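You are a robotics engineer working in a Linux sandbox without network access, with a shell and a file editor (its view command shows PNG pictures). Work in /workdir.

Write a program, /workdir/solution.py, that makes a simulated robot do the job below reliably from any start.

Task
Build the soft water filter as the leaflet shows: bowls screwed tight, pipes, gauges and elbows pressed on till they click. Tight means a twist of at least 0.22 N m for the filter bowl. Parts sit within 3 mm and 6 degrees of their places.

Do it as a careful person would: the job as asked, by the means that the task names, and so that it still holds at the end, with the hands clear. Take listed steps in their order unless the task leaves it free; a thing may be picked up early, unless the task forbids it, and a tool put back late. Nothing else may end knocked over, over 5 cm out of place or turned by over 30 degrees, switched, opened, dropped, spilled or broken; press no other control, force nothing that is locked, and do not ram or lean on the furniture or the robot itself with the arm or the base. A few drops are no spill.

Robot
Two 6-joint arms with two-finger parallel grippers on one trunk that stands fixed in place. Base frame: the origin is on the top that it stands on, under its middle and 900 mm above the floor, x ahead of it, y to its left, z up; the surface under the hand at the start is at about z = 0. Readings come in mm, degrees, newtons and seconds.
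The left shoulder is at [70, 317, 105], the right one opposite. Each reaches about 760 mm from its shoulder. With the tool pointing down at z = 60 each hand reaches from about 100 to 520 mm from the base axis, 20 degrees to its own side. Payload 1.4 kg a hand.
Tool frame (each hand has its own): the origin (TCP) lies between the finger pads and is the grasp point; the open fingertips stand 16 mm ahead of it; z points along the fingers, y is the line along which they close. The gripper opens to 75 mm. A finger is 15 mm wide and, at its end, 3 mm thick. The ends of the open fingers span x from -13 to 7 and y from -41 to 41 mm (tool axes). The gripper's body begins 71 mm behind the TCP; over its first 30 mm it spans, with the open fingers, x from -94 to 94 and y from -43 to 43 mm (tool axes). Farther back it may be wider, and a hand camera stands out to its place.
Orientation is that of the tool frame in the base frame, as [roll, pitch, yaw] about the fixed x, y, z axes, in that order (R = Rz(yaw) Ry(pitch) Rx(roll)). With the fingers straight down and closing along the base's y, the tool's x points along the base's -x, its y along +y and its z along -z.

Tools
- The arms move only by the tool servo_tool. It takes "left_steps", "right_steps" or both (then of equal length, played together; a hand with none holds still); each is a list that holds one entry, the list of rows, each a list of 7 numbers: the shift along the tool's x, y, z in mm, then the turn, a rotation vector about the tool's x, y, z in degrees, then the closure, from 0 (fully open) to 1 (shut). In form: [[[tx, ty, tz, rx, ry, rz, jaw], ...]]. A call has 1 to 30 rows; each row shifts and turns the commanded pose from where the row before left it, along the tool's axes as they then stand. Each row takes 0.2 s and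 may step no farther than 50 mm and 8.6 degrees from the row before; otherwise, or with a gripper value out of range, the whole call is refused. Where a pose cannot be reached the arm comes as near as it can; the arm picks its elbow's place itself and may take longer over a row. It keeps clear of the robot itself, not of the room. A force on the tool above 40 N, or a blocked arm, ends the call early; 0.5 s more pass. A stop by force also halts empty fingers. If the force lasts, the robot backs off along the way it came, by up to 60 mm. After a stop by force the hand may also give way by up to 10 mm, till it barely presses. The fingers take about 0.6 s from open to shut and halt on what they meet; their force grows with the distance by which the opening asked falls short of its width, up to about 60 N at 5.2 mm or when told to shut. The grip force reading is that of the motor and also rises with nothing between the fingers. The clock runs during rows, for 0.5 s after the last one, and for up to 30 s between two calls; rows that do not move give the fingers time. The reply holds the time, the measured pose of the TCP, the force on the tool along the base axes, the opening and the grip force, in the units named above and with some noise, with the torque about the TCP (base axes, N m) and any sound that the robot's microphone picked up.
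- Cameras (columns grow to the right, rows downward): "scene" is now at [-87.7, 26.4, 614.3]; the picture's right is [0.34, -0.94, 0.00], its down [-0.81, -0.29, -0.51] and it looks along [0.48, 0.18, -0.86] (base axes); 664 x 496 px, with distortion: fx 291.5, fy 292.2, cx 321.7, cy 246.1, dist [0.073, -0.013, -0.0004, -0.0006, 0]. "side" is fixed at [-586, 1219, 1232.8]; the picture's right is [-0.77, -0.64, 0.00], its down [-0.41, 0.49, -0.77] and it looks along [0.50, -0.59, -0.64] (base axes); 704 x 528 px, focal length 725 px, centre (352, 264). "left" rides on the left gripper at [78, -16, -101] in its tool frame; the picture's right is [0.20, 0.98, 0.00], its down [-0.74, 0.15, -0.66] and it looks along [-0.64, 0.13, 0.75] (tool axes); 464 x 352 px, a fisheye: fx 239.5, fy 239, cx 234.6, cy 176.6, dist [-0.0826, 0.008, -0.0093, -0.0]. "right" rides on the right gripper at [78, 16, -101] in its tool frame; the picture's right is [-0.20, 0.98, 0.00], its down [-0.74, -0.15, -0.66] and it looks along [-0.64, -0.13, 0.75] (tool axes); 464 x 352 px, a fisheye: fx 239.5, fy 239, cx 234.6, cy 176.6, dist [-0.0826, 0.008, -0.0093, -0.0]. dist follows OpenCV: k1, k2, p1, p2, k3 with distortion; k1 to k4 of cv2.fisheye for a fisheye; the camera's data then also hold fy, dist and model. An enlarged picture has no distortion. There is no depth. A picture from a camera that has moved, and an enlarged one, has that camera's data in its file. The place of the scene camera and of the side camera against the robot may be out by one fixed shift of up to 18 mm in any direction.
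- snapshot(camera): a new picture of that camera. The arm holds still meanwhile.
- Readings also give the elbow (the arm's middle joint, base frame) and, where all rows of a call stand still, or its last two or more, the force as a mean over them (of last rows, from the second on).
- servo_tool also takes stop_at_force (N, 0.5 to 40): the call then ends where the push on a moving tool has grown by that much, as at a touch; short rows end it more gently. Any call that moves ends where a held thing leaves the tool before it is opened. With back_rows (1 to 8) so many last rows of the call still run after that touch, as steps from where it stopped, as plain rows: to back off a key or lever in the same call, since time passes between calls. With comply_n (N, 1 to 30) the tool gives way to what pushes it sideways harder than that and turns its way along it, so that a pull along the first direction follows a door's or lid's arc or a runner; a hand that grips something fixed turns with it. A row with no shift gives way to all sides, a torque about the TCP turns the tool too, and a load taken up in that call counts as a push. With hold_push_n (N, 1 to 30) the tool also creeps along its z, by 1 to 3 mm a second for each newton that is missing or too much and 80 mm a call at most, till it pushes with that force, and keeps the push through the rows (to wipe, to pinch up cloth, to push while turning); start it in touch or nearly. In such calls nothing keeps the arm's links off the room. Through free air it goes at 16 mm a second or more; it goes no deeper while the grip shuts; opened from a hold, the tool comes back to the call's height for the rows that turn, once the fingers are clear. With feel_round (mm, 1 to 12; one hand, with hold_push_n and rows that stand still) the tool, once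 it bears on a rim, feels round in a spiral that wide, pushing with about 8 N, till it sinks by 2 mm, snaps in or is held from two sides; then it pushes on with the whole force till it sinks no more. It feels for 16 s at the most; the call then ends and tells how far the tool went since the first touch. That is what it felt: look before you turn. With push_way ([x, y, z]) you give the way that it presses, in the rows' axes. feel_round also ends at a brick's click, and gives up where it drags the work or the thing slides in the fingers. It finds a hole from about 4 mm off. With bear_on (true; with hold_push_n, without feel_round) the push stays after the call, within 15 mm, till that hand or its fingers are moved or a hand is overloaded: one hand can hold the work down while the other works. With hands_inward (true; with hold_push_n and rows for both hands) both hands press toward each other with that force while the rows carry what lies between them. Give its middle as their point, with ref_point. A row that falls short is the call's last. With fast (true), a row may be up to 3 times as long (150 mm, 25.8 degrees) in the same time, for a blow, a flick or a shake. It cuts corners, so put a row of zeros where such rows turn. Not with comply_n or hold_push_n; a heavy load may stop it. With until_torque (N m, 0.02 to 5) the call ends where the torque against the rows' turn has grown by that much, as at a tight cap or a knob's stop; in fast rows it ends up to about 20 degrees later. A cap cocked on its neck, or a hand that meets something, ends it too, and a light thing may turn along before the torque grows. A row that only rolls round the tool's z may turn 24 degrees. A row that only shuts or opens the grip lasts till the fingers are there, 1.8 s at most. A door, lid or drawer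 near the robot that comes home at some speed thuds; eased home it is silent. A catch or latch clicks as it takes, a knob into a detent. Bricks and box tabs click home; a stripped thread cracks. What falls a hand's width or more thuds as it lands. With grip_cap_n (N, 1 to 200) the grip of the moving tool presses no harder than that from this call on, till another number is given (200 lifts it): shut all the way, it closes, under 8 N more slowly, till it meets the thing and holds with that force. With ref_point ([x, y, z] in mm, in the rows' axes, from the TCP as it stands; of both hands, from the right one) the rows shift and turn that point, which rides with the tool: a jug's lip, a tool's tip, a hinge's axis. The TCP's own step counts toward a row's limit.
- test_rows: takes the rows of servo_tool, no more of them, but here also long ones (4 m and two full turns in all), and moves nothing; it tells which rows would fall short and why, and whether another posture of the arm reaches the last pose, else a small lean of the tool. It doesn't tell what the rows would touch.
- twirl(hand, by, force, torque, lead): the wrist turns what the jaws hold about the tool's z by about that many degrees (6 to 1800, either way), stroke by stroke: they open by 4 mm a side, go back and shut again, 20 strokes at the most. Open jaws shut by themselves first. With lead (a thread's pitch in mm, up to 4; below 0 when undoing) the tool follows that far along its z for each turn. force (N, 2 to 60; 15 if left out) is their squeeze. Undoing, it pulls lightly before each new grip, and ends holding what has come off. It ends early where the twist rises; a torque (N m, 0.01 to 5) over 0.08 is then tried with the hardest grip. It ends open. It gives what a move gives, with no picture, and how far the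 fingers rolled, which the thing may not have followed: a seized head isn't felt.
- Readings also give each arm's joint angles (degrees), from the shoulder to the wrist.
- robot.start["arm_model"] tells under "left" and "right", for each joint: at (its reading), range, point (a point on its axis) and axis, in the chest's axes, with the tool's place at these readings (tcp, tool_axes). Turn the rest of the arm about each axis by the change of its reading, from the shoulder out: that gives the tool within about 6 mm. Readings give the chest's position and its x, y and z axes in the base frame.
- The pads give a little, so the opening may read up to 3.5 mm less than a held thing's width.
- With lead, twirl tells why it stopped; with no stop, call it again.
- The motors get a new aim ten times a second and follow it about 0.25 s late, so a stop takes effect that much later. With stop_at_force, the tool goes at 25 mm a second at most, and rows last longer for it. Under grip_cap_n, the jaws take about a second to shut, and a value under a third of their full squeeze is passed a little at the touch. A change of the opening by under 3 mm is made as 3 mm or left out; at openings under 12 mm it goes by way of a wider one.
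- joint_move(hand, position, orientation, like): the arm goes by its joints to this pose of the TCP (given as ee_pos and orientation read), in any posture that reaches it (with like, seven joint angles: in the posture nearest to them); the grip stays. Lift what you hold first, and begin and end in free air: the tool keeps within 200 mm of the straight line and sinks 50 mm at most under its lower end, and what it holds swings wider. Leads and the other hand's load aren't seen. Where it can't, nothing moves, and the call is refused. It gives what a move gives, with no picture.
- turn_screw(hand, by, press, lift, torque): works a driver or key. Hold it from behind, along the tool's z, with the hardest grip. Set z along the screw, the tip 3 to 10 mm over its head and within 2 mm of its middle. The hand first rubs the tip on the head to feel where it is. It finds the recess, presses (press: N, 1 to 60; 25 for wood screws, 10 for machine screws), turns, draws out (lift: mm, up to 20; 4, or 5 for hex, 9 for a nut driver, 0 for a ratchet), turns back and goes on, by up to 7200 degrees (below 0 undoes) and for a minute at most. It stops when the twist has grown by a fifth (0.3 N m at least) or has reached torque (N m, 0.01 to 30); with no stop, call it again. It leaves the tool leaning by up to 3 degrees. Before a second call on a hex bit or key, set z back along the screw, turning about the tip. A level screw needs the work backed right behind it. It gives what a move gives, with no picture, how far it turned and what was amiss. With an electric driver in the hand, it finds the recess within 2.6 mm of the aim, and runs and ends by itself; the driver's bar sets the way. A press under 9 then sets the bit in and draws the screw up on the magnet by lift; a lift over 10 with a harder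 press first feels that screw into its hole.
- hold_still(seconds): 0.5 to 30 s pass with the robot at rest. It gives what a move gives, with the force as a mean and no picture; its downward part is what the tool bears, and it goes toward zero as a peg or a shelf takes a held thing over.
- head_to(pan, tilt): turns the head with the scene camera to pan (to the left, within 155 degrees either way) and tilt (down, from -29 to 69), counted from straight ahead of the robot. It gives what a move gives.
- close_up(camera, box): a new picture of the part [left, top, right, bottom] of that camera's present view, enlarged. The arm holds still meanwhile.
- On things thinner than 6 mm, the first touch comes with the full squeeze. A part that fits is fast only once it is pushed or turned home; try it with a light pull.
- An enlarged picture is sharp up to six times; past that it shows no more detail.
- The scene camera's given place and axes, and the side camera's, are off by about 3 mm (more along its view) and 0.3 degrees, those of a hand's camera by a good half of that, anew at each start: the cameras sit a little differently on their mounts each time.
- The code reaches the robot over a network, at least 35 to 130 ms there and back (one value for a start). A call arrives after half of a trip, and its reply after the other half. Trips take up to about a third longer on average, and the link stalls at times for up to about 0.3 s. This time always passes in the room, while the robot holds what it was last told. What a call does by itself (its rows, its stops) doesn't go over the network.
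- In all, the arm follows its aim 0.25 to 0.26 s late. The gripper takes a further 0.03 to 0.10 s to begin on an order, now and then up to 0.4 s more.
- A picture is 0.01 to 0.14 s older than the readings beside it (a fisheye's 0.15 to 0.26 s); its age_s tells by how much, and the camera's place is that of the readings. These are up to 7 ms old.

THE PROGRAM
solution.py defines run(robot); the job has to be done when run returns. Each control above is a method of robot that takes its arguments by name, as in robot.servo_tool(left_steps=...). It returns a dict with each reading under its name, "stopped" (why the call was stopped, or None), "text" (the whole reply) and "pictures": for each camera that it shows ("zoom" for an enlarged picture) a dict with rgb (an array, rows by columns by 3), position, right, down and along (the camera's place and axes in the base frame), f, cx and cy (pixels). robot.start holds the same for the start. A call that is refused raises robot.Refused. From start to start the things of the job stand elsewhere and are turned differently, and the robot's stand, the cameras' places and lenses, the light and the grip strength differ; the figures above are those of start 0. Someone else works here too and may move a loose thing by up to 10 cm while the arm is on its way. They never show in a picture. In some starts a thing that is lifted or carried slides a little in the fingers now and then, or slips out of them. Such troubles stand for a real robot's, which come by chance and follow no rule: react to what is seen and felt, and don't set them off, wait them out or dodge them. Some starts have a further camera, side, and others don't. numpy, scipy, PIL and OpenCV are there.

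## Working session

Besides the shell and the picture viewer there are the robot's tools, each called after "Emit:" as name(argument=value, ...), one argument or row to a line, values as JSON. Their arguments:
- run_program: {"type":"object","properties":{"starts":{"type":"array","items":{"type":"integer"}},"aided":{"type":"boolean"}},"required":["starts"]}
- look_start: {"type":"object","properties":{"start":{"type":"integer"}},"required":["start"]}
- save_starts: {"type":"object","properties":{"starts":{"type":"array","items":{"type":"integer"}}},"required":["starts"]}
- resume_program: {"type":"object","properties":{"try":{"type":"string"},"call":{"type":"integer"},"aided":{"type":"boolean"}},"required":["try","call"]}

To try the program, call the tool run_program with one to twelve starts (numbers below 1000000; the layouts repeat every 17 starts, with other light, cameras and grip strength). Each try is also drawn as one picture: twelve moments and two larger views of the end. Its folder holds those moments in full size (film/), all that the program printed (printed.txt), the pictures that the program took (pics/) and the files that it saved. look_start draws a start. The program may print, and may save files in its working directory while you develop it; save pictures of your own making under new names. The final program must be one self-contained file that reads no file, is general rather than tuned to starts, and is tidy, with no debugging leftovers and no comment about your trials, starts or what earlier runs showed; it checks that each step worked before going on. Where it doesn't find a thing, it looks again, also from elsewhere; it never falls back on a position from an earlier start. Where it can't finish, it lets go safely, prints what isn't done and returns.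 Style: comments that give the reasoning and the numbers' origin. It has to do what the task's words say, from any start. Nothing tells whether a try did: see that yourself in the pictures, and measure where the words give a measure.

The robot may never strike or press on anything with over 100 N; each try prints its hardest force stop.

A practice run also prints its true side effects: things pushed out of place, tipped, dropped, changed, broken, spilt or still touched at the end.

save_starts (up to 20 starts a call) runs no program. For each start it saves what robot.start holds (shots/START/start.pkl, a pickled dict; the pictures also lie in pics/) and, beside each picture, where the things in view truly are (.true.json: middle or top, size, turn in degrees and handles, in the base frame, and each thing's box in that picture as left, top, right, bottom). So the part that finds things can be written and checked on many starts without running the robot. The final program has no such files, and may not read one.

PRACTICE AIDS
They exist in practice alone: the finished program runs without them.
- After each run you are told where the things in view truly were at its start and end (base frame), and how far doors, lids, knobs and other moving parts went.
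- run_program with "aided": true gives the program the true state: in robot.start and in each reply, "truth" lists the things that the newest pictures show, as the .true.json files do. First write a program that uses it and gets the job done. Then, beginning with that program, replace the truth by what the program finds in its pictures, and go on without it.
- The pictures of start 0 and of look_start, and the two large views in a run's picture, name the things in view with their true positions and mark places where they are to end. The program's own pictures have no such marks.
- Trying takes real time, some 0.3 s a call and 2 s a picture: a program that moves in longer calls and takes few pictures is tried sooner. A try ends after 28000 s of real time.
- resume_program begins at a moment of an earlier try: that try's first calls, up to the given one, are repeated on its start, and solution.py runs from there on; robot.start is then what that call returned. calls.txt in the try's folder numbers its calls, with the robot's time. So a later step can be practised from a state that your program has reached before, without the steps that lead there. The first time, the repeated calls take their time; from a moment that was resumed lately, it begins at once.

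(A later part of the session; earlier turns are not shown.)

Emit:
run_program(
  starts=[0,1,3,6,8,11],
)

```text
start 0: the program ran to its end; ended at 1216 s after 749 calls; force stops 0; side effects: none; picture: runs/040_start0/film.png
truly, at the start (base frame, mm): filter block middle [301.0, 186.0, 35.0], turned -89.0 degrees; sealing ring middle [312.0, -148.0, 19.0], turned -89.0 degrees; sediment cartridge middle [310.0, 487.0, 47.0], turned -89.0 degrees; sealing ring middle [313.0, -233.0, 19.0], turned -89.0 degrees; carbon cartridge middle [308.0, 572.0, 47.0], turned -89.0 degrees; sealing ring middle [413.0, -232.0, 19.0], turned -89.0 degrees; resin cartridge middle [312.0, 402.0, 47.0], turned -89.0 degrees; filter bowl middle [407.0, 403.0, 55.0], turned -89.0 degrees; filter bowl middle [405.0, 488.0, 55.0], turned -89.0 degrees; filter bowl middle [403.0, 573.0, 55.0], turned -89.0 degrees; inlet elbow middle [209.0, 562.0, 26.0], turned -89.0 degrees; outlet elbow middle [223.0, -233.0, 26.0], turned -89.0 degrees; pressure gauge middle [210.0, 485.0, 27.0], turned -89.0 degrees; link pipe middle [211.0, 407.0, 25.0], turned -89.0 degrees; pressure gauge middle [222.0, -155.0, 27.0], turned -89.0 degrees; link pipe middle [412.0, -142.0, 25.0], turned -89.0 degrees
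truly, at the end (base frame, mm): filter block middle [301.0, 186.0, 35.0], turned -89.0 degrees; sealing ring middle [312.0, -148.0, 19.0], turned -89.0 degrees; sediment cartridge middle [331.0, 277.0, 77.0], turned -104.0 degrees; sealing ring middle [314.0, -233.0, 19.0], turned -89.0 degrees; carbon cartridge middle [332.0, 187.0, 77.0], turned -119.0 degrees; sealing ring middle [414.0, -232.0, 19.0], turned -89.0 degrees; resin cartridge middle [334.0, 96.0, 77.0], turned -134.0 degrees; filter bowl middle [334.0, 97.0, 98.0], turned -119.0 degrees; filter bowl middle [333.0, 187.0, 98.0], turned -119.0 degrees; filter bowl middle [331.0, 277.0, 98.0], turned -57.0 degrees; inlet elbow middle [252.0, 333.0, 56.0], turned -89.0 degrees; outlet elbow middle [257.0, 38.0, 56.0], turned -89.0 degrees; pressure gauge middle [256.0, 88.0, 57.0], turned -89.0 degrees; link pipe middle [254.0, 230.0, 55.0], turned -89.0 degrees; pressure gauge middle [253.0, 284.0, 57.0], turned -92.0 degrees; link pipe middle [255.0, 142.0, 55.0], turned -89.0 degrees
INTRUDER inlet elbow [-32. -35.   0.] by carbon cartridge blind
INTRUDER gauge [-40.  20.   0.] by sediment cartridge 
sediment cartridge: something has come to stand beside the sediment cartridge
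INTRUDER bowl [-61.   9.   0.] by bowl blind
resin bowl: the bowl does not show in the fingers
INTRUDER bowl [-2. 64.  0.] by bowl 
carbon bowl: the bowl is not where it was
INTRUDER outlet elbow [ 38. -27.   0.] by gauge blind
inlet gauge: the gauge lies otherwise than planned for
inlet elbow: the inlet elbow lies otherwise than planned for
outlet elbow: the outlet elbow is not where it was
undone []
cpu 243

start 1: the program ran to its end; ended at 1432 s after 845 calls; force stops 0; side effects: none; picture: runs/040_start1/film.png
truly, at the start (base frame, mm): filter block middle [331.0, 182.0, 35.0], turned -90.0 degrees; sealing ring middle [335.0, -153.0, 19.0], turned -90.0 degrees; sediment cartridge middle [346.0, 482.0, 47.0], turned -90.0 degrees; sealing ring middle [335.0, -238.0, 19.0], turned -90.0 degrees; carbon cartridge middle [346.0, 567.0, 47.0], turned -90.0 degrees; sealing ring middle [435.0, -238.0, 19.0], turned -90.0 degrees; resin cartridge middle [346.0, 397.0, 47.0], turned -90.0 degrees; filter bowl middle [441.0, 397.0, 55.0], turned -90.0 degrees; filter bowl middle [441.0, 482.0, 55.0], turned -90.0 degrees; filter bowl middle [441.0, 567.0, 55.0], turned -90.0 degrees; inlet elbow middle [246.0, 560.0, 26.0], turned -90.0 degrees; outlet elbow middle [245.0, -235.0, 26.0], turned -90.0 degrees; pressure gauge middle [246.0, 482.0, 27.0], turned -90.0 degrees; link pipe middle [246.0, 404.0, 25.0], turned -90.0 degrees; pressure gauge middle [245.0, -158.0, 27.0], turned -90.0 degrees; link pipe middle [435.0, -148.0, 25.0], turned -90.0 degrees
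truly, at the end (base frame, mm): filter block middle [331.0, 182.0, 35.0], turned -90.0 degrees; sealing ring middle [335.0, -153.0, 19.0], turned -90.0 degrees; sediment cartridge middle [364.0, 272.0, 77.0], turned -75.0 degrees; sealing ring middle [335.0, -238.0, 19.0], turned -90.0 degrees; carbon cartridge middle [363.0, 183.0, 77.0], turned -120.0 degrees; sealing ring middle [435.0, -238.0, 19.0], turned -90.0 degrees; resin cartridge middle [362.0, 92.0, 77.0], turned -150.0 degrees; filter bowl middle [363.0, 92.0, 98.0], turned -135.0 degrees; filter bowl middle [363.0, 182.0, 98.0], turned 150.0 degrees; filter bowl middle [363.0, 272.0, 98.0], turned -43.0 degrees; inlet elbow middle [285.0, 330.0, 56.0], turned -90.0 degrees; outlet elbow middle [285.0, 35.0, 56.0], turned -90.0 degrees; pressure gauge middle [285.0, 281.0, 57.0], turned -90.0 degrees; link pipe middle [285.0, 227.0, 55.0], turned -90.0 degrees; pressure gauge middle [285.0, 85.0, 57.0], turned -92.0 degrees; link pipe middle [285.0, 139.0, 55.0], turned -90.0 degrees
INTRUDER inlet elbow [-31. -39.   0.] by carbon cartridge 
carbon cartridge: something has come to stand beside the carbon cartridge
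INTRUDER bowl [ 37. -37.   0.] by sediment cartridge blind
sediment cartridge: something is in the left hand's way
harness the bowl is not where it was
INTRUDER bowl [-3. 62.  0.] by bowl 
carbon bowl: something has come to stand beside the bowl
INTRUDER gauge [31. 36.  0.] by link pipe 
inlet gauge: the left arm was stopped: stopped in row 6 (left hand): the held thing left the tool; the commanded pose is now the measured one
inlet gauge: the gauge lies otherwise than planned for
undone []
cpu 317

start 3: the program ran to its end; ended at 823 s after 695 calls; force stops 0; side effects: none; picture: runs/040_start3/film.png
truly, at the start (base frame, mm): filter block middle [335.0, 180.0, 35.0], turned -90.0 degrees; sealing ring middle [340.0, -155.0, 19.0], turned -90.0 degrees; sediment cartridge middle [350.0, 480.0, 47.0], turned -90.0 degrees; sealing ring middle [340.0, -240.0, 19.0], turned -90.0 degrees; carbon cartridge middle [350.0, 565.0, 47.0], turned -90.0 degrees; sealing ring middle [440.0, -240.0, 19.0], turned -90.0 degrees; resin cartridge middle [350.0, 395.0, 47.0], turned -90.0 degrees; filter bowl middle [445.0, 395.0, 55.0], turned -90.0 degrees; filter bowl middle [445.0, 480.0, 55.0], turned -90.0 degrees; filter bowl middle [445.0, 565.0, 55.0], turned -90.0 degrees; inlet elbow middle [250.0, 558.0, 26.0], turned -90.0 degrees; outlet elbow middle [250.0, -238.0, 26.0], turned -90.0 degrees; pressure gauge middle [250.0, 480.0, 27.0], turned -90.0 degrees; link pipe middle [250.0, 402.0, 25.0], turned -90.0 degrees; pressure gauge middle [250.0, -160.0, 27.0], turned -90.0 degrees; link pipe middle [440.0, -150.0, 25.0], turned -90.0 degrees
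truly, at the end (base frame, mm): filter block middle [336.0, 180.0, 35.0], turned -90.0 degrees; sealing ring middle [340.0, -155.0, 19.0], turned -90.0 degrees; sediment cartridge middle [346.0, 554.0, 27.0], turned -56.0 degrees; sealing ring middle [340.0, -240.0, 19.0], turned -90.0 degrees; carbon cartridge middle [368.0, 180.0, 77.0], turned -120.0 degrees; sealing ring middle [440.0, -240.0, 19.0], turned -90.0 degrees; resin cartridge middle [367.0, 90.0, 77.0], turned -135.0 degrees; filter bowl middle [446.0, 395.0, 55.0], turned -90.0 degrees; filter bowl middle [446.0, 480.0, 55.0], turned -90.0 degrees; filter bowl middle [446.0, 565.0, 55.0], turned -90.0 degrees; inlet elbow middle [251.0, 559.0, 26.0], turned -87.0 degrees; outlet elbow middle [250.0, -237.0, 26.0], turned -90.0 degrees; pressure gauge middle [251.0, 480.0, 27.0], turned -90.0 degrees; link pipe middle [251.0, 402.0, 25.0], turned -90.0 degrees; pressure gauge middle [250.0, -160.0, 27.0], turned -90.0 degrees; link pipe middle [440.0, -150.0, 25.0], turned -90.0 degrees
INTRUDER sediment cartridge [-25. -34.   0.] by carbon cartridge blind
harness the left hand does not get to its place
sediment cartridge: the left hand does not get to its place
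sediment cartridge: the sediment cartridge does not go on
sediment cartridge: the sediment cartridge does not go on
sediment cartridge: the left hand does not get to its place
sediment cartridge: the sediment cartridge does not go on
sediment cartridge: the sediment cartridge does not go on
undone ['sediment cartridge', 'resin bowl', 'carbon bowl', 'sediment bowl', 'first link pipe', 'second link pipe', 'inlet gauge', 'outlet gauge', 'inlet elbow', 'outlet elbow']
cpu 82

start 6: the program ran to its end; ended at 1436 s after 846 calls; force stops 0; side effects: none; picture: runs/040_start6/film.png
truly, at the start (base frame, mm): filter block middle [335.0, 180.0, 35.0], turned -90.0 degrees; sealing ring middle [340.0, -155.0, 19.0], turned -90.0 degrees; sediment cartridge middle [350.0, 480.0, 47.0], turned -90.0 degrees; sealing ring middle [340.0, -240.0, 19.0], turned -90.0 degrees; carbon cartridge middle [350.0, 565.0, 47.0], turned -90.0 degrees; sealing ring middle [440.0, -240.0, 19.0], turned -90.0 degrees; resin cartridge middle [350.0, 395.0, 47.0], turned -90.0 degrees; filter bowl middle [445.0, 395.0, 55.0], turned -90.0 degrees; filter bowl middle [445.0, 480.0, 55.0], turned -90.0 degrees; filter bowl middle [445.0, 565.0, 55.0], turned -90.0 degrees; inlet elbow middle [250.0, 558.0, 26.0], turned -90.0 degrees; outlet elbow middle [250.0, -238.0, 26.0], turned -90.0 degrees; pressure gauge middle [250.0, 480.0, 27.0], turned -90.0 degrees; link pipe middle [250.0, 402.0, 25.0], turned -90.0 degrees; pressure gauge middle [250.0, -160.0, 27.0], turned -90.0 degrees; link pipe middle [440.0, -150.0, 25.0], turned -90.0 degrees
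truly, at the end (base frame, mm): filter block middle [335.0, 180.0, 35.0], turned -90.0 degrees; sealing ring middle [340.0, -155.0, 19.0], turned -90.0 degrees; sediment cartridge middle [367.0, 270.0, 77.0], turned -31.0 degrees; sealing ring middle [340.0, -240.0, 19.0], turned -90.0 degrees; carbon cartridge middle [368.0, 180.0, 77.0], turned 150.0 degrees; sealing ring middle [440.0, -240.0, 19.0], turned -90.0 degrees; resin cartridge middle [367.0, 90.0, 77.0], turned -135.0 degrees; filter bowl middle [367.0, 180.0, 98.0], turned -105.0 degrees; filter bowl middle [367.0, 90.0, 98.0], turned -88.0 degrees; filter bowl middle [367.0, 270.0, 98.0], turned -165.0 degrees; inlet elbow middle [289.0, 327.0, 56.0], turned -90.0 degrees; outlet elbow middle [289.0, 32.0, 56.0], turned -90.0 degrees; pressure gauge middle [289.0, 82.0, 57.0], turned -89.0 degrees; link pipe middle [289.0, 224.0, 55.0], turned -90.0 degrees; pressure gauge middle [289.0, 278.0, 57.0], turned -92.0 degrees; link pipe middle [289.0, 136.0, 55.0], turned -90.0 degrees
INTRUDER sediment cartridge [ 17. -41.   0.] by carbon cartridge blind
carbon cartridge: something is in the left hand's way
INTRUDER bowl [ 11. -55.   0.] by sediment cartridge blind
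harness the bowl is not where it was
INTRUDER gauge [23. 47.  0.] by link pipe blind
first link pipe: something is in the left hand's way
first link pipe: the gauge lies otherwise than planned for
first link pipe: the gauge lies otherwise than planned for
first link pipe: the gauge lies otherwise than planned for
INTRUDER outlet elbow [ 39. -28.   0.] by gauge 
inlet gauge: the gauge lies otherwise than planned for
INTRUDER inlet elbow [29. 40.  0.] by gauge 
inlet elbow: the inlet elbow is not where it was
outlet elbow: the outlet elbow is not where it was
undone []
cpu 457

start 8: the program ran to its end; ended at 1277 s after 757 calls; force stops 0; side effects: none; picture: runs/040_start8/film.png
truly, at the start (base frame, mm): filter block middle [307.0, 188.0, 35.0], turned -90.0 degrees; sealing ring middle [312.0, -147.0, 19.0], turned -90.0 degrees; sediment cartridge middle [322.0, 488.0, 47.0], turned -90.0 degrees; sealing ring middle [312.0, -232.0, 19.0], turned -90.0 degrees; carbon cartridge middle [322.0, 573.0, 47.0], turned -90.0 degrees; sealing ring middle [412.0, -232.0, 19.0], turned -90.0 degrees; resin cartridge middle [322.0, 403.0, 47.0], turned -90.0 degrees; filter bowl middle [417.0, 403.0, 55.0], turned -90.0 degrees; filter bowl middle [417.0, 488.0, 55.0], turned -90.0 degrees; filter bowl middle [417.0, 573.0, 55.0], turned -90.0 degrees; inlet elbow middle [222.0, 565.0, 26.0], turned -90.0 degrees; outlet elbow middle [222.0, -230.0, 26.0], turned -90.0 degrees; pressure gauge middle [222.0, 488.0, 27.0], turned -90.0 degrees; link pipe middle [222.0, 410.0, 25.0], turned -90.0 degrees; pressure gauge middle [222.0, -152.0, 27.0], turned -90.0 degrees; link pipe middle [412.0, -142.0, 25.0], turned -90.0 degrees
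truly, at the end (base frame, mm): filter block middle [307.0, 188.0, 35.0], turned -90.0 degrees; sealing ring middle [312.0, -147.0, 19.0], turned -90.0 degrees; sediment cartridge middle [339.0, 277.0, 77.0], turned -150.0 degrees; sealing ring middle [312.0, -232.0, 19.0], turned -90.0 degrees; carbon cartridge middle [338.0, 188.0, 77.0], turned -120.0 degrees; sealing ring middle [412.0, -232.0, 19.0], turned -90.0 degrees; resin cartridge middle [338.0, 98.0, 77.0], turned -150.0 degrees; filter bowl middle [339.0, 188.0, 98.0], turned -30.0 degrees; filter bowl middle [339.0, 98.0, 98.0], turned -135.0 degrees; filter bowl middle [338.0, 278.0, 98.0], turned -135.0 degrees; inlet elbow middle [261.0, 335.0, 56.0], turned -90.0 degrees; outlet elbow middle [261.0, 40.0, 56.0], turned -90.0 degrees; pressure gauge middle [261.0, 90.0, 57.0], turned -91.0 degrees; link pipe middle [261.0, 232.0, 55.0], turned -90.0 degrees; pressure gauge middle [261.0, 286.0, 57.0], turned -92.0 degrees; link pipe middle [261.0, 144.0, 55.0], turned -90.0 degrees
INTRUDER bowl [ 40. -33.   0.] by carbon cartridge 
carbon cartridge: something has come to stand beside the carbon cartridge
INTRUDER gauge [-42.  10.   0.] by sediment cartridge 
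sediment cartridge: something has come to stand beside the sediment cartridge
INTRUDER bowl [ 34. -51.   0.] by bowl blind
carbon bowl: the bowl is not where it was
INTRUDER outlet elbow [ 38. -33.   0.] by gauge 
inlet gauge: the gauge lies otherwise than planned for
INTRUDER inlet elbow [ 9. 47.  0.] by gauge blind
inlet elbow: the inlet elbow is not where it was
outlet elbow: the outlet elbow is not where it was
undone []
cpu 255

start 11: the program ran to its end; ended at 1315 s after 800 calls; force stops 0; side effects: none; picture: runs/040_start11/film.png
truly, at the start (base frame, mm): filter block middle [335.0, 180.0, 35.0], turned -90.0 degrees; sealing ring middle [340.0, -155.0, 19.0], turned -90.0 degrees; sediment cartridge middle [350.0, 480.0, 47.0], turned -90.0 degrees; sealing ring middle [340.0, -240.0, 19.0], turned -90.0 degrees; carbon cartridge middle [350.0, 565.0, 47.0], turned -90.0 degrees; sealing ring middle [440.0, -240.0, 19.0], turned -90.0 degrees; resin cartridge middle [350.0, 395.0, 47.0], turned -90.0 degrees; filter bowl middle [445.0, 395.0, 55.0], turned -90.0 degrees; filter bowl middle [445.0, 480.0, 55.0], turned -90.0 degrees; filter bowl middle [445.0, 565.0, 55.0], turned -90.0 degrees; inlet elbow middle [250.0, 558.0, 26.0], turned -90.0 degrees; outlet elbow middle [250.0, -238.0, 26.0], turned -90.0 degrees; pressure gauge middle [250.0, 480.0, 27.0], turned -90.0 degrees; link pipe middle [250.0, 402.0, 25.0], turned -90.0 degrees; pressure gauge middle [250.0, -160.0, 27.0], turned -90.0 degrees; link pipe middle [440.0, -150.0, 25.0], turned -90.0 degrees
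truly, at the end (base frame, mm): filter block middle [335.0, 180.0, 35.0], turned -90.0 degrees; sealing ring middle [340.0, -155.0, 19.0], turned -90.0 degrees; sediment cartridge middle [366.0, 269.0, 77.0], turned -45.0 degrees; sealing ring middle [340.0, -240.0, 19.0], turned -90.0 degrees; carbon cartridge middle [366.0, 180.0, 77.0], turned 165.0 degrees; sealing ring middle [440.0, -240.0, 19.0], turned -90.0 degrees; resin cartridge middle [367.0, 90.0, 77.0], turned -148.0 degrees; filter bowl middle [367.0, 90.0, 98.0], turned -120.0 degrees; filter bowl middle [367.0, 270.0, 98.0], turned -75.0 degrees; filter bowl middle [367.0, 180.0, 98.0], turned -165.0 degrees; inlet elbow middle [289.0, 327.0, 56.0], turned -89.0 degrees; outlet elbow middle [289.0, 32.0, 56.0], turned -90.0 degrees; pressure gauge middle [289.0, 82.0, 57.0], turned -86.0 degrees; link pipe middle [289.0, 224.0, 55.0], turned -90.0 degrees; pressure gauge middle [289.0, 278.0, 57.0], turned -89.0 degrees; link pipe middle [289.0, 136.0, 55.0], turned -90.0 degrees
INTRUDER sediment cartridge [  1. -43.   0.] by carbon cartridge 
carbon cartridge: something has come to stand beside the carbon cartridge
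INTRUDER gauge [ -6. -45.   0.] by sediment cartridge blind
INTRUDER bowl [16. 59.  0.] by bowl 
resin bowl: something has come to stand beside the bowl
INTRUDER bowl [-60.  23.   0.] by bowl blind
carbon bowl: something is in the left hand's way
INTRUDER inlet elbow [-36.  35.   0.] by gauge blind
outlet gauge: the gauge lies otherwise than planned for
undone []
cpu 238
```

```bash
cd /workdir; ls; ls dev | head -100; wc -l dev/src/*
```

```text
__pycache__
dev
m.png
m1.png
m2.png
pics
runs
shots
solution.py
start0
__pycache__
_all.py
b.sh
ba.pkl
ba.py
ba2.pkl
ba2.py
ba3.py
base.py
crops.py
dims.py
e1.py
e10.py
e11.py
e12.py
e13.py
e14.py
e15.py
e2.py
e3.py
e4.py
e5.py
e6.py
e7.py
e8.py
e9.py
err1.pkl
err1.py
err2.py
err3.py
foot.pkl
g_old.txt
kin.py
lag.pkl
lg.py
lib.py
mont.py
release.py
sh.py
solution_038.py
src
src_030
src_034
src_037
src_ctx10
src_ctx3
src_ctx4
src_ctx5
src_ctx6
src_ctx7
src_ctx9
sub.py
t1.py
t10.py
t11.py
t12.py
t13.py
t14.py
t15.py
t16.py
t17.py
t18.py
t19.py
t2.py
t20.py
t21.py
t22.py
t23.py
t24.py
t25.py
t26.py
t27.py
t28.py
t29.py
t3.py
t30.py
t31.py
t32.py
t33.py
t34.py
t35.py
t36.py
t37.py
t4.py
t40.py
t41.py
t42.py
t43.py
t44.py
t45.py
t46.py
t47.py
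t48.py
t49.py
t5.py
t50.py
t51.py
t52.py
t53.py
t54.py
    94 dev/src/a_head.py
   310 dev/src/b_shapes.py
   291 dev/src/c_vision.py
   355 dev/src/d_arm.py
   415 dev/src/e_bench.py
   228 dev/src/f_plan.py
   687 dev/src/g_steps.py
  2380 total
```

```bash
cd /workdir/dev; cp -r src src_040; cat tr.sh; ./tr.sh 40 3 | head -150
```

```text
#!/bin/bash
# tr.sh RUN START [from] [to]
f=$(ls -d /workdir/runs/$(printf %03d $1)_start$2)/trace.txt
grep -v '^ *[0-9]* ~' $f | awk -v a=${3:-0} -v b=${4:-99999} '($1+0>=a && $1+0<=b) || $1+0==0' | grep -v "None \[.stops so far" | cut -c1-200
   9    found resin cartridge [346.1 403.   44.8] 0 0.08 0.00 0.97
   9    found link pipe [ 437.1 -142.7   23.6] 0 -180.0 0.00 0.87
   9    found outlet elbow [ 246.9 -223.2   24.5] 0 -178.3 0.00 0.87
   9    found bowl [440.  402.   54.1] 0 0.08 0.00 0.80
   9    found gauge [245.2 486.6  25.5] 0 0.19 0.00 0.79
   9    found link pipe [245.4 409.1  23.4] 0 0.41 0.00 0.76
   9    found bowl [438.6 486.   54.7] 0 0.13 0.00 0.76
   9    found sediment cartridge [345.2 487.2  45.1] 0 0.12 0.00 0.76
   9    found ring [ 341.  -235.7   10.9] 0 0.21 0.00 0.74
   9    found carbon cartridge [344.3 571.3  45.5] 0 0.14 0.00 0.70
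   9    found ring [ 437.  -232.7   17.3] 0 0.18 0.00 0.69
   9    found gauge [ 246.9 -153.1   25.7] 0 0.16 0.00 0.68
   9    found ring [ 343.4 -151.     8.2] 0 0.12 0.00 0.57
  10    rack [ 340.  -234.8   10.4] [ 337.2 -233.1   14.5] 3 0.57 0.11
  11    rack [ 437.3 -233.    14.4] [ 437.2 -232.9   14.5] 3 0.62 0.12
  12    rack [ 343.4 -150.9    5.3] [ 337.  -148.4   14.5] 0 0.65 0.14
  15    mount [-0.8  0.5  0.6] s0.97 c0.70 v1.00 q0.77 n66
  16    block right [  9.5 -15.7   0.4  -1.6   0.9  -0.2] s0.95 c0.88 v0.91 q0.87 n404
  18    block right [ 2.1 -1.  -0.6 -0.2 -0.1 -0.1] s0.98 c0.87 v0.84 q0.89 n389
  20    block right [ 0.1 -0.2  0.3 -0.  -0.1  0. ] s0.95 c0.89 v0.76 q0.88 n330
  22    block right [-0.8  2.4 -0.8  0.   0.2 -0. ] s0.92 c0.88 v0.79 q0.84 n325
  26    mount [-0.6  0.1  0.2] s1.00 c0.90 v1.00 q0.93 n68
  27    block left [  3.8 -11.3   4.6  -2.6  -0.6   1. ] s0.97 c0.95 v1.00 q0.93 n479
  29    block left [-0.7  0.6 -0.9  0.   0.1  0.2] s0.99 c0.93 v0.97 q0.93 n477
  31    block left [-0.  -0.7  0.  -0.2  0.  -0.2] s0.97 c0.94 v0.81 q0.93 n391
  33    block left [ 0.7  0.8 -0.4 -0.1  0.   0.5] s0.95 c0.91 v0.93 q0.90 n421
  36    found inlet elbow [243.4 561.9  26. ] 0 0.12 0.00 0.86
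  39    found bowl [440.5 575.1  56.2] 0 0.33 0.00 0.67
  39    checkpoint resin cartridge 39
  39  SEAT resin cartridge left [346.1 403.    7.3] pitch 15 yaw 15.1 -29.9 cost 0.01 0.00 0.00
  42    block left [ 0.1  1.1 -0.4  0.4  0.  -0.2] s0.97 c0.98 v0.17 q0.32 n76
  43    inspect resin cartridge [ 0.4  0.1  1.   0.7 -1.3  0.1] [346.5 403.    8.3] s0.96 c0.98 v1.00 q0.95 n92
  44    foreign 0 0
  49    inspect resin cartridge [ 0.8  0.9 -0.   0.8 -1.5  0. ] [346.7 403.4   7.7] s0.92 c0.98 v1.00 q0.90 n88
  54    gripped 35.9 57.7
  55    held resin cartridge [-0.6  0.2  0.1  0.3  0.2 -0. ] [14.9  0.6 62.8] s0.91 c0.83 v0.70 q0.80 n61
  58    held resin cartridge [-0.  -0.  -0.  -0.  -0.1  0. ] [15.   0.6 62.8] s0.97 c0.81 v0.70 q0.84 n65
  59    block left [-0.9 -0.5 -0.1 -0.1  0.1 -0.1] s0.96 c0.96 v0.43 q0.80 n205
  59    offset [ 1.   1.5 15.7]
  64    held resin cartridge [-0.1  0.   0.   0.1  0.1  0. ] [15.1  0.6 62.7] s0.97 c0.82 v0.70 q0.85 n65
  65    block left [-0.4 -0.1 -0.3 -0.1  0.1 -0.1] s0.94 c0.97 v0.44 q0.81 n205
  65    offset [ 0.8  0.  -0. ]
  66    entered 22 13.9 [2.5, -1.0, -0.4]
  67    lowered 0 [-0.7  0.4  0.3] [1.1, 0.0, 2.5]
  70    block left [ 0.1  0.4 -0.3 -0.   0.1  0.1] s0.96 c0.96 v0.42 q0.78 n199
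  71    review [-0.4  0.5 -0.2] 0.15 0.00 s0.97 c1.00 v0.68 q0.97 n63
  72    checkpoint carbon cartridge 72
  72  SEAT free spot left [345.2 487.2   7.6] pitch 30 yaw 30.1 60.1 cost 0.52 0.00 0.30
  75    inspect sediment cartridge [-0.6  1.2  0.4  0.2 -0.1  0. ] [344.6 488.4   8. ] s0.97 c0.99 v1.00 q0.96 n93
  80    inspect sediment cartridge [ 0.1  0.1  0.   0.2 -0.  -0. ] [344.6 488.    7.7] s0.98 c0.86 v1.00 q0.88 n94
  86    gripped 36.8 58.2
  87    held sediment cartridge [-0.   0.4  0.1  0.1  0.1 -0. ] [30.4  0.4 58.5] s0.92 c0.71 v0.75 q0.73 n66
  90    held sediment cartridge [-0.  -0.1 -0.  -0.  -0.   0. ] [30.5  0.4 58.5] s0.97 c0.66 v0.76 q0.74 n71
  94  # INTRUDER sediment cartridge [-25. -34.   0.] by carbon cartridge blind
  95  SEAT carbon cartridge left [344.3 571.3   8. ] pitch 8 yaw 0.14 -29.9 cost 0.03 1.7 0.00
  98    other? [ 0.1  3.4 -0.8  0.3 -0.2 -0. ] s0.89 c0.80 v1.00 q0.76 n85 0.89
  98    inspect carbon cartridge [ 0.1  3.4 -0.8  0.3 -0.2 -0. ] [344.3 574.6   7.2] s0.89 c0.79 v1.00 q0.76 n85
  99    foreign 326 168
 105    other? [ 0.6 -0.2  0.4  0.3 -0.1 -0. ] s0.90 c0.84 v1.00 q0.79 n86 0.90
 105    inspect carbon cartridge [ 0.6 -0.2  0.4  0.3 -0.2 -0. ] [344.7 573.7   8.1] s0.90 c0.83 v1.00 q0.79 n86
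 110    gripped 37.0 57.4
 111    slid? carbon cartridge [ 0.  -0.4 -0.  -0.2 -0.1  0.2] s0.85 c0.88 v0.77 q0.78 n63 0.84
 111    held carbon cartridge [ 0.  -0.4 -0.  -0.1 -0.1  0. ] [ 9.  -0.  64.4] s0.84 c0.87 v0.77 q0.76 n62
 115    held carbon cartridge [ 0.1 -0.  -0.2  0.   0.1 -0. ] [ 8.9 -0.  64.6] s0.93 c0.98 v0.77 q0.92 n69
 116    block left [-0.3  0.2  0.   0.   0.  -0. ] s0.97 c0.95 v0.64 q0.94 n342
 116    offset [ 0.8 -0.9 16.7]
 119    slid? carbon cartridge [ 1.4 -0.4  0.2 -0.5 -1.8 -0.1] s0.93 c0.94 v0.79 q0.90 n71 0.89
 119    held carbon cartridge [-0.1  0.  -0.1  0.1  0.2 -0. ] [ 9.  -0.  64.7] s0.89 c0.97 v0.77 q0.87 n66
 120    block left [ 0.2  0.9 -0.   0.   0.   0.2] s0.97 c0.95 v0.65 q0.94 n315
 120    offset [-0.3 -0.1 -0.2]
 121    entered 22 14.6 [0.4, -0.5, 0.4]
 122    lowered 0 [-0.  -0.2 -0.3] [0.2, -1.4, 3.2]
 125    block left [ 0.   0.7 -0.2  0.   0.   0.1] s0.98 c0.94 v0.66 q0.94 n321
 126    review [ 0.1 -0.2 -0.2] 0.14 -0.00 s0.89 c0.98 v0.68 q0.88 n58
 127    checkpoint sediment cartridge 127
 127  SEAT free spot left [243.4 561.9   9. ] pitch 30 yaw -269.9 0.14 cost 0.52 2.9 4.1
 131    inspect inlet elbow [ 0.8 -4.1 -1.3  0.   0.2  0.3] [244.2 557.9   7.7] s0.98 c0.78 v1.00 q0.82 n122
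 139    inspect inlet elbow [ 1.1 -1.3  0.3  0.4  0.2 -0.2] [245.7 557.3   8.9] s1.00 c0.70 v1.00 q0.79 n113
 146    gripped 16.8 57.6
 147    held inlet elbow [-0.3  0.4  0.2  0.2  0.3 -0. ] [11.4  0.1 27.7] s0.93 c0.43 v0.39 q0.44 n38
 151    slid? inlet elbow [-1.4  0.   0.2 -0.1  4.1  1.8] s0.98 c0.61 v0.58 q0.71 n56 0.84
 151    held inlet elbow [-1.4  0.   0.2 -0.1  4.1  1.8] [12.3  0.1 26.7] s0.98 c0.61 v0.58 q0.71 n56
 159  # harness the left hand does not get to its place
 160    gripped 16.8 58.0
 163    held inlet elbow [-0.1 -0.1  0.2  0.1  0.4  0.4] [12.3  0.  26.5] s0.96 c0.64 v0.59 q0.72 n55
 171  # sediment cartridge: the left hand does not get to its place
 172    gripped 16.8 57.5
 175    held inlet elbow [-0.1 -0.1 -0.   0.2  0.2 -0.3] [12.3 -0.1 26.5] s0.93 c0.62 v0.58 q0.68 n52
 176    block left [ 0.7 -1.  -0.6 -0.1  0.  -0.2] s0.90 c0.93 v0.80 q0.86 n362
 176    offset [ 1.1  2.4 17.8]
 180    held inlet elbow [ 0.2  0.1 -0.   0.3 -0.2 -0.1] [12.2  0.1 26.5] s0.96 c0.59 v0.57 q0.68 n53
 181    block left [-0.   0.6  0.1 -0.1 -0.   0.1] s0.92 c0.93 v0.80 q0.88 n353
 181    offset [ 1.1 -0.2 -1.5]
 185    held inlet elbow [-0.1  0.1  0.1 -0.1  0.3 -0.3] [12.3  0.1 26.4] s1.00 c0.58 v0.57 q0.71 n55
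 186    block left [-0.1  0.3 -0.1  0.  -0.   0. ] s0.93 c0.94 v0.82 q0.89 n360
 186    offset [-0.2 -0.4 -1. ]
 187    entered 22 21.9 [-0.9, 1.4, 7.7]
 189    held inlet elbow [-0.   0.   0.  -0.2  0.1 -0. ] [12.3  0.1 26.3] s1.00 c0.58 v0.57 q0.71 n55
 190    block left [ 0.2 -0.6 -0.1 -0.  -0.  -0.2] s0.94 c0.93 v0.81 q0.90 n357
 190    offset [-1.  -0.8 -0. ]
 194    held inlet elbow [ 0.  -0.  -0.   0.1 -0.1  0.3] [12.3  0.1 26.4] s1.00 c0.59 v0.57 q0.71 n55
 195    block left [ 0.1 -0.4  0.1 -0.  -0.  -0. ] s0.95 c0.93 v0.81 q0.90 n362
 195    offset [ 0.4 -0.3 -0.8]
 196    entered 22 22.0 [-0.7, 1.0, 7.5]
 198    held inlet elbow [-0.1  0.   0.   0.1  0.  -0. ] [12.4  0.  26.3] s0.98 c0.57 v0.57 q0.69 n54
 199    block left [ 0.  -0.1 -0.  -0.  -0.  -0. ] s0.93 c0.93 v0.81 q0.88 n353
 199    offset [-1.  -0.  -1.9]
 203    held inlet elbow [ 0.1 -0.1 -0.   0.   0.  -0.2] [12.3  0.1 26.4] s1.00 c0.59 v0.57 q0.71 n55
 204    block left [-0.1  0.7 -0.2 -0.  -0.   0.2] s0.93 c0.92 v0.81 q0.88 n357
 204    offset [ 0.1 -0.7 -0.9]
 205    entered 22 22.0 [-1.0, 0.2, 6.9]
 207    held inlet elbow [-0.1  0.1  0.1  0.1 -0.1 -0. ] [12.4  0.1 26.3] s1.00 c0.57 v0.58 q0.70 n56
 208    block left [ 0.2 -0.6  0.2 -0.  -0.  -0.2] s0.94 c0.93 v0.81 q0.89 n361
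 208    offset [ 0.1  0.9 -1.8]
 210    held inlet elbow [ 0.1 -0.  -0.   0.  -0.1  0.4] [12.3  0.1 26.3] s1.00 c0.59 v0.57 q0.71 n55
 211    block left [-0.3 -0.3  0.1 -0.   0.  -0. ] s0.93 c0.92 v0.81 q0.88 n360
 211    offset [ 0.8  0.8 -0.7]
 213    held inlet elbow [ 0.  -0.  -0.  -0.  -0.   0.1] [12.3  0.1 26.4] s1.00 c0.60 v0.57 q0.72 n55
 214    block left [-0.  -0.4 -0.1 -0.   0.  -0. ] s0.94 c0.94 v0.81 q0.90 n360
 214    offset [ 0.4  0.3 -0.7]
 216    entered 22 21.9 [-0.6, 1.2, 8.8]
 218    held inlet elbow [-0.1  0.   0.  -0.1  0.  -0.1] [12.4  0.1 26.3] s0.98 c0.57 v0.58 q0.69 n55
 219    block left [ 0.1 -0.2 -0.   0.  -0.  -0.1] s0.92 c0.94 v0.81 q0.88 n354
 219    offset [-0.  -0.2 -2.2]
 221    entered 22 21.9 [-1.3, 0.8, 8.0]
 223    held inlet elbow [-0.  -0.2 -0.1 -0.2  0.3  0.1] [12.3 -0.  26.5] s0.96 c0.58 v0.58 q0.68 n54
 224    block left [ 0.2 -0.2  0.2 -0.  -0.  -0. ] s0.94 c0.93 v0.80 q0.89 n356
 224    offset [-0.6  0.3 -2.9]
 228    entered 22 21.7 [-0.5, 0.8, 7.2]
 231    held inlet elbow [ 0.1  0.2  0.1  0.3 -0.4 -0.1] [12.3  0.2 26.4] s0.98 c0.59 v0.57 q0.70 n54
 232    block left [-0.1 -0.2 -0.5 -0.   0.  -0.1] s0.94 c0.93 v0.81 q0.89 n363
 232    offset [1.5 0.2 0.6]
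 234    held inlet elbow [ 0.  -0.  -0.  -0.  -0.   0.1] [12.3  0.2 26.4] s1.00 c0.58 v0.58 q0.71 n56
 235    block left [ 0.1  0.5 -0.3 -0.  -0.   0.1] s0.94 c0.93 v0.80 q0.90 n361
 235    offset [ 0.3 -0.2 -0.6]
 238    entered 22 22.3 [-1.7, 1.5, 7.8]
 240    held inlet elbow [ 0.  -0.  -0.  -0.1  0.  -0.1] [12.3  0.1 26.4] s0.98 c0.60 v0.57 q0.71 n54
 241    block left [ 0.2  0.3  0.1 -0.  -0.1  0.1] s0.95 c0.93 v0.80 q0.91 n364
 241    offset [ 0.8 -0.9 -0.4]
 243    held inlet elbow [-0.1  0.1  0.   0.   0.   0.1] [12.3  0.1 26.4] s0.98 c0.59 v0.58 q0.70 n55
 244    block left [-0.2  0.2  0.1 -0.  -0.   0. ] s0.95 c0.93 v0.82 q0.91 n371
 244    offset [ 0.7 -0.7 -0.4]
 246    held inlet elbow [ 0.1 -0.1 -0.  -0.  -0.  -0. ] [12.3  0.1 26.4] s0.98 c0.60 v0.57 q0.71 n54
 247    block left [ 0.1  0.1  0.  -0.  -0.  -0. ] s0.97 c0.93 v0.80 q0.92 n371
 247    offset [ 0.6 -0.8 -0.5]
 252    entered 22 21.9 [-0.5, 1.2, 6.5]
 254    held inlet elbow [-0.2  0.1  0.1  0.1  0.2 -0.3] [12.4  0.1 26.3] s1.00 c0.59 v0.57 q0.71 n55
 255    block left [ 0.2 -0.1  0.4 -0.  -0.  -0. ] s0.93 c0.93 v0.80 q0.88 n353
 255    offset [ 0.5  0.6 -1.1]
 258    held inlet elbow [ 0.1 -0.1 -0.   0.1 -0.2  0.1] [12.3  0.2 26.4] s1.00 c0.60 v0.57 q0.72 n55
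```

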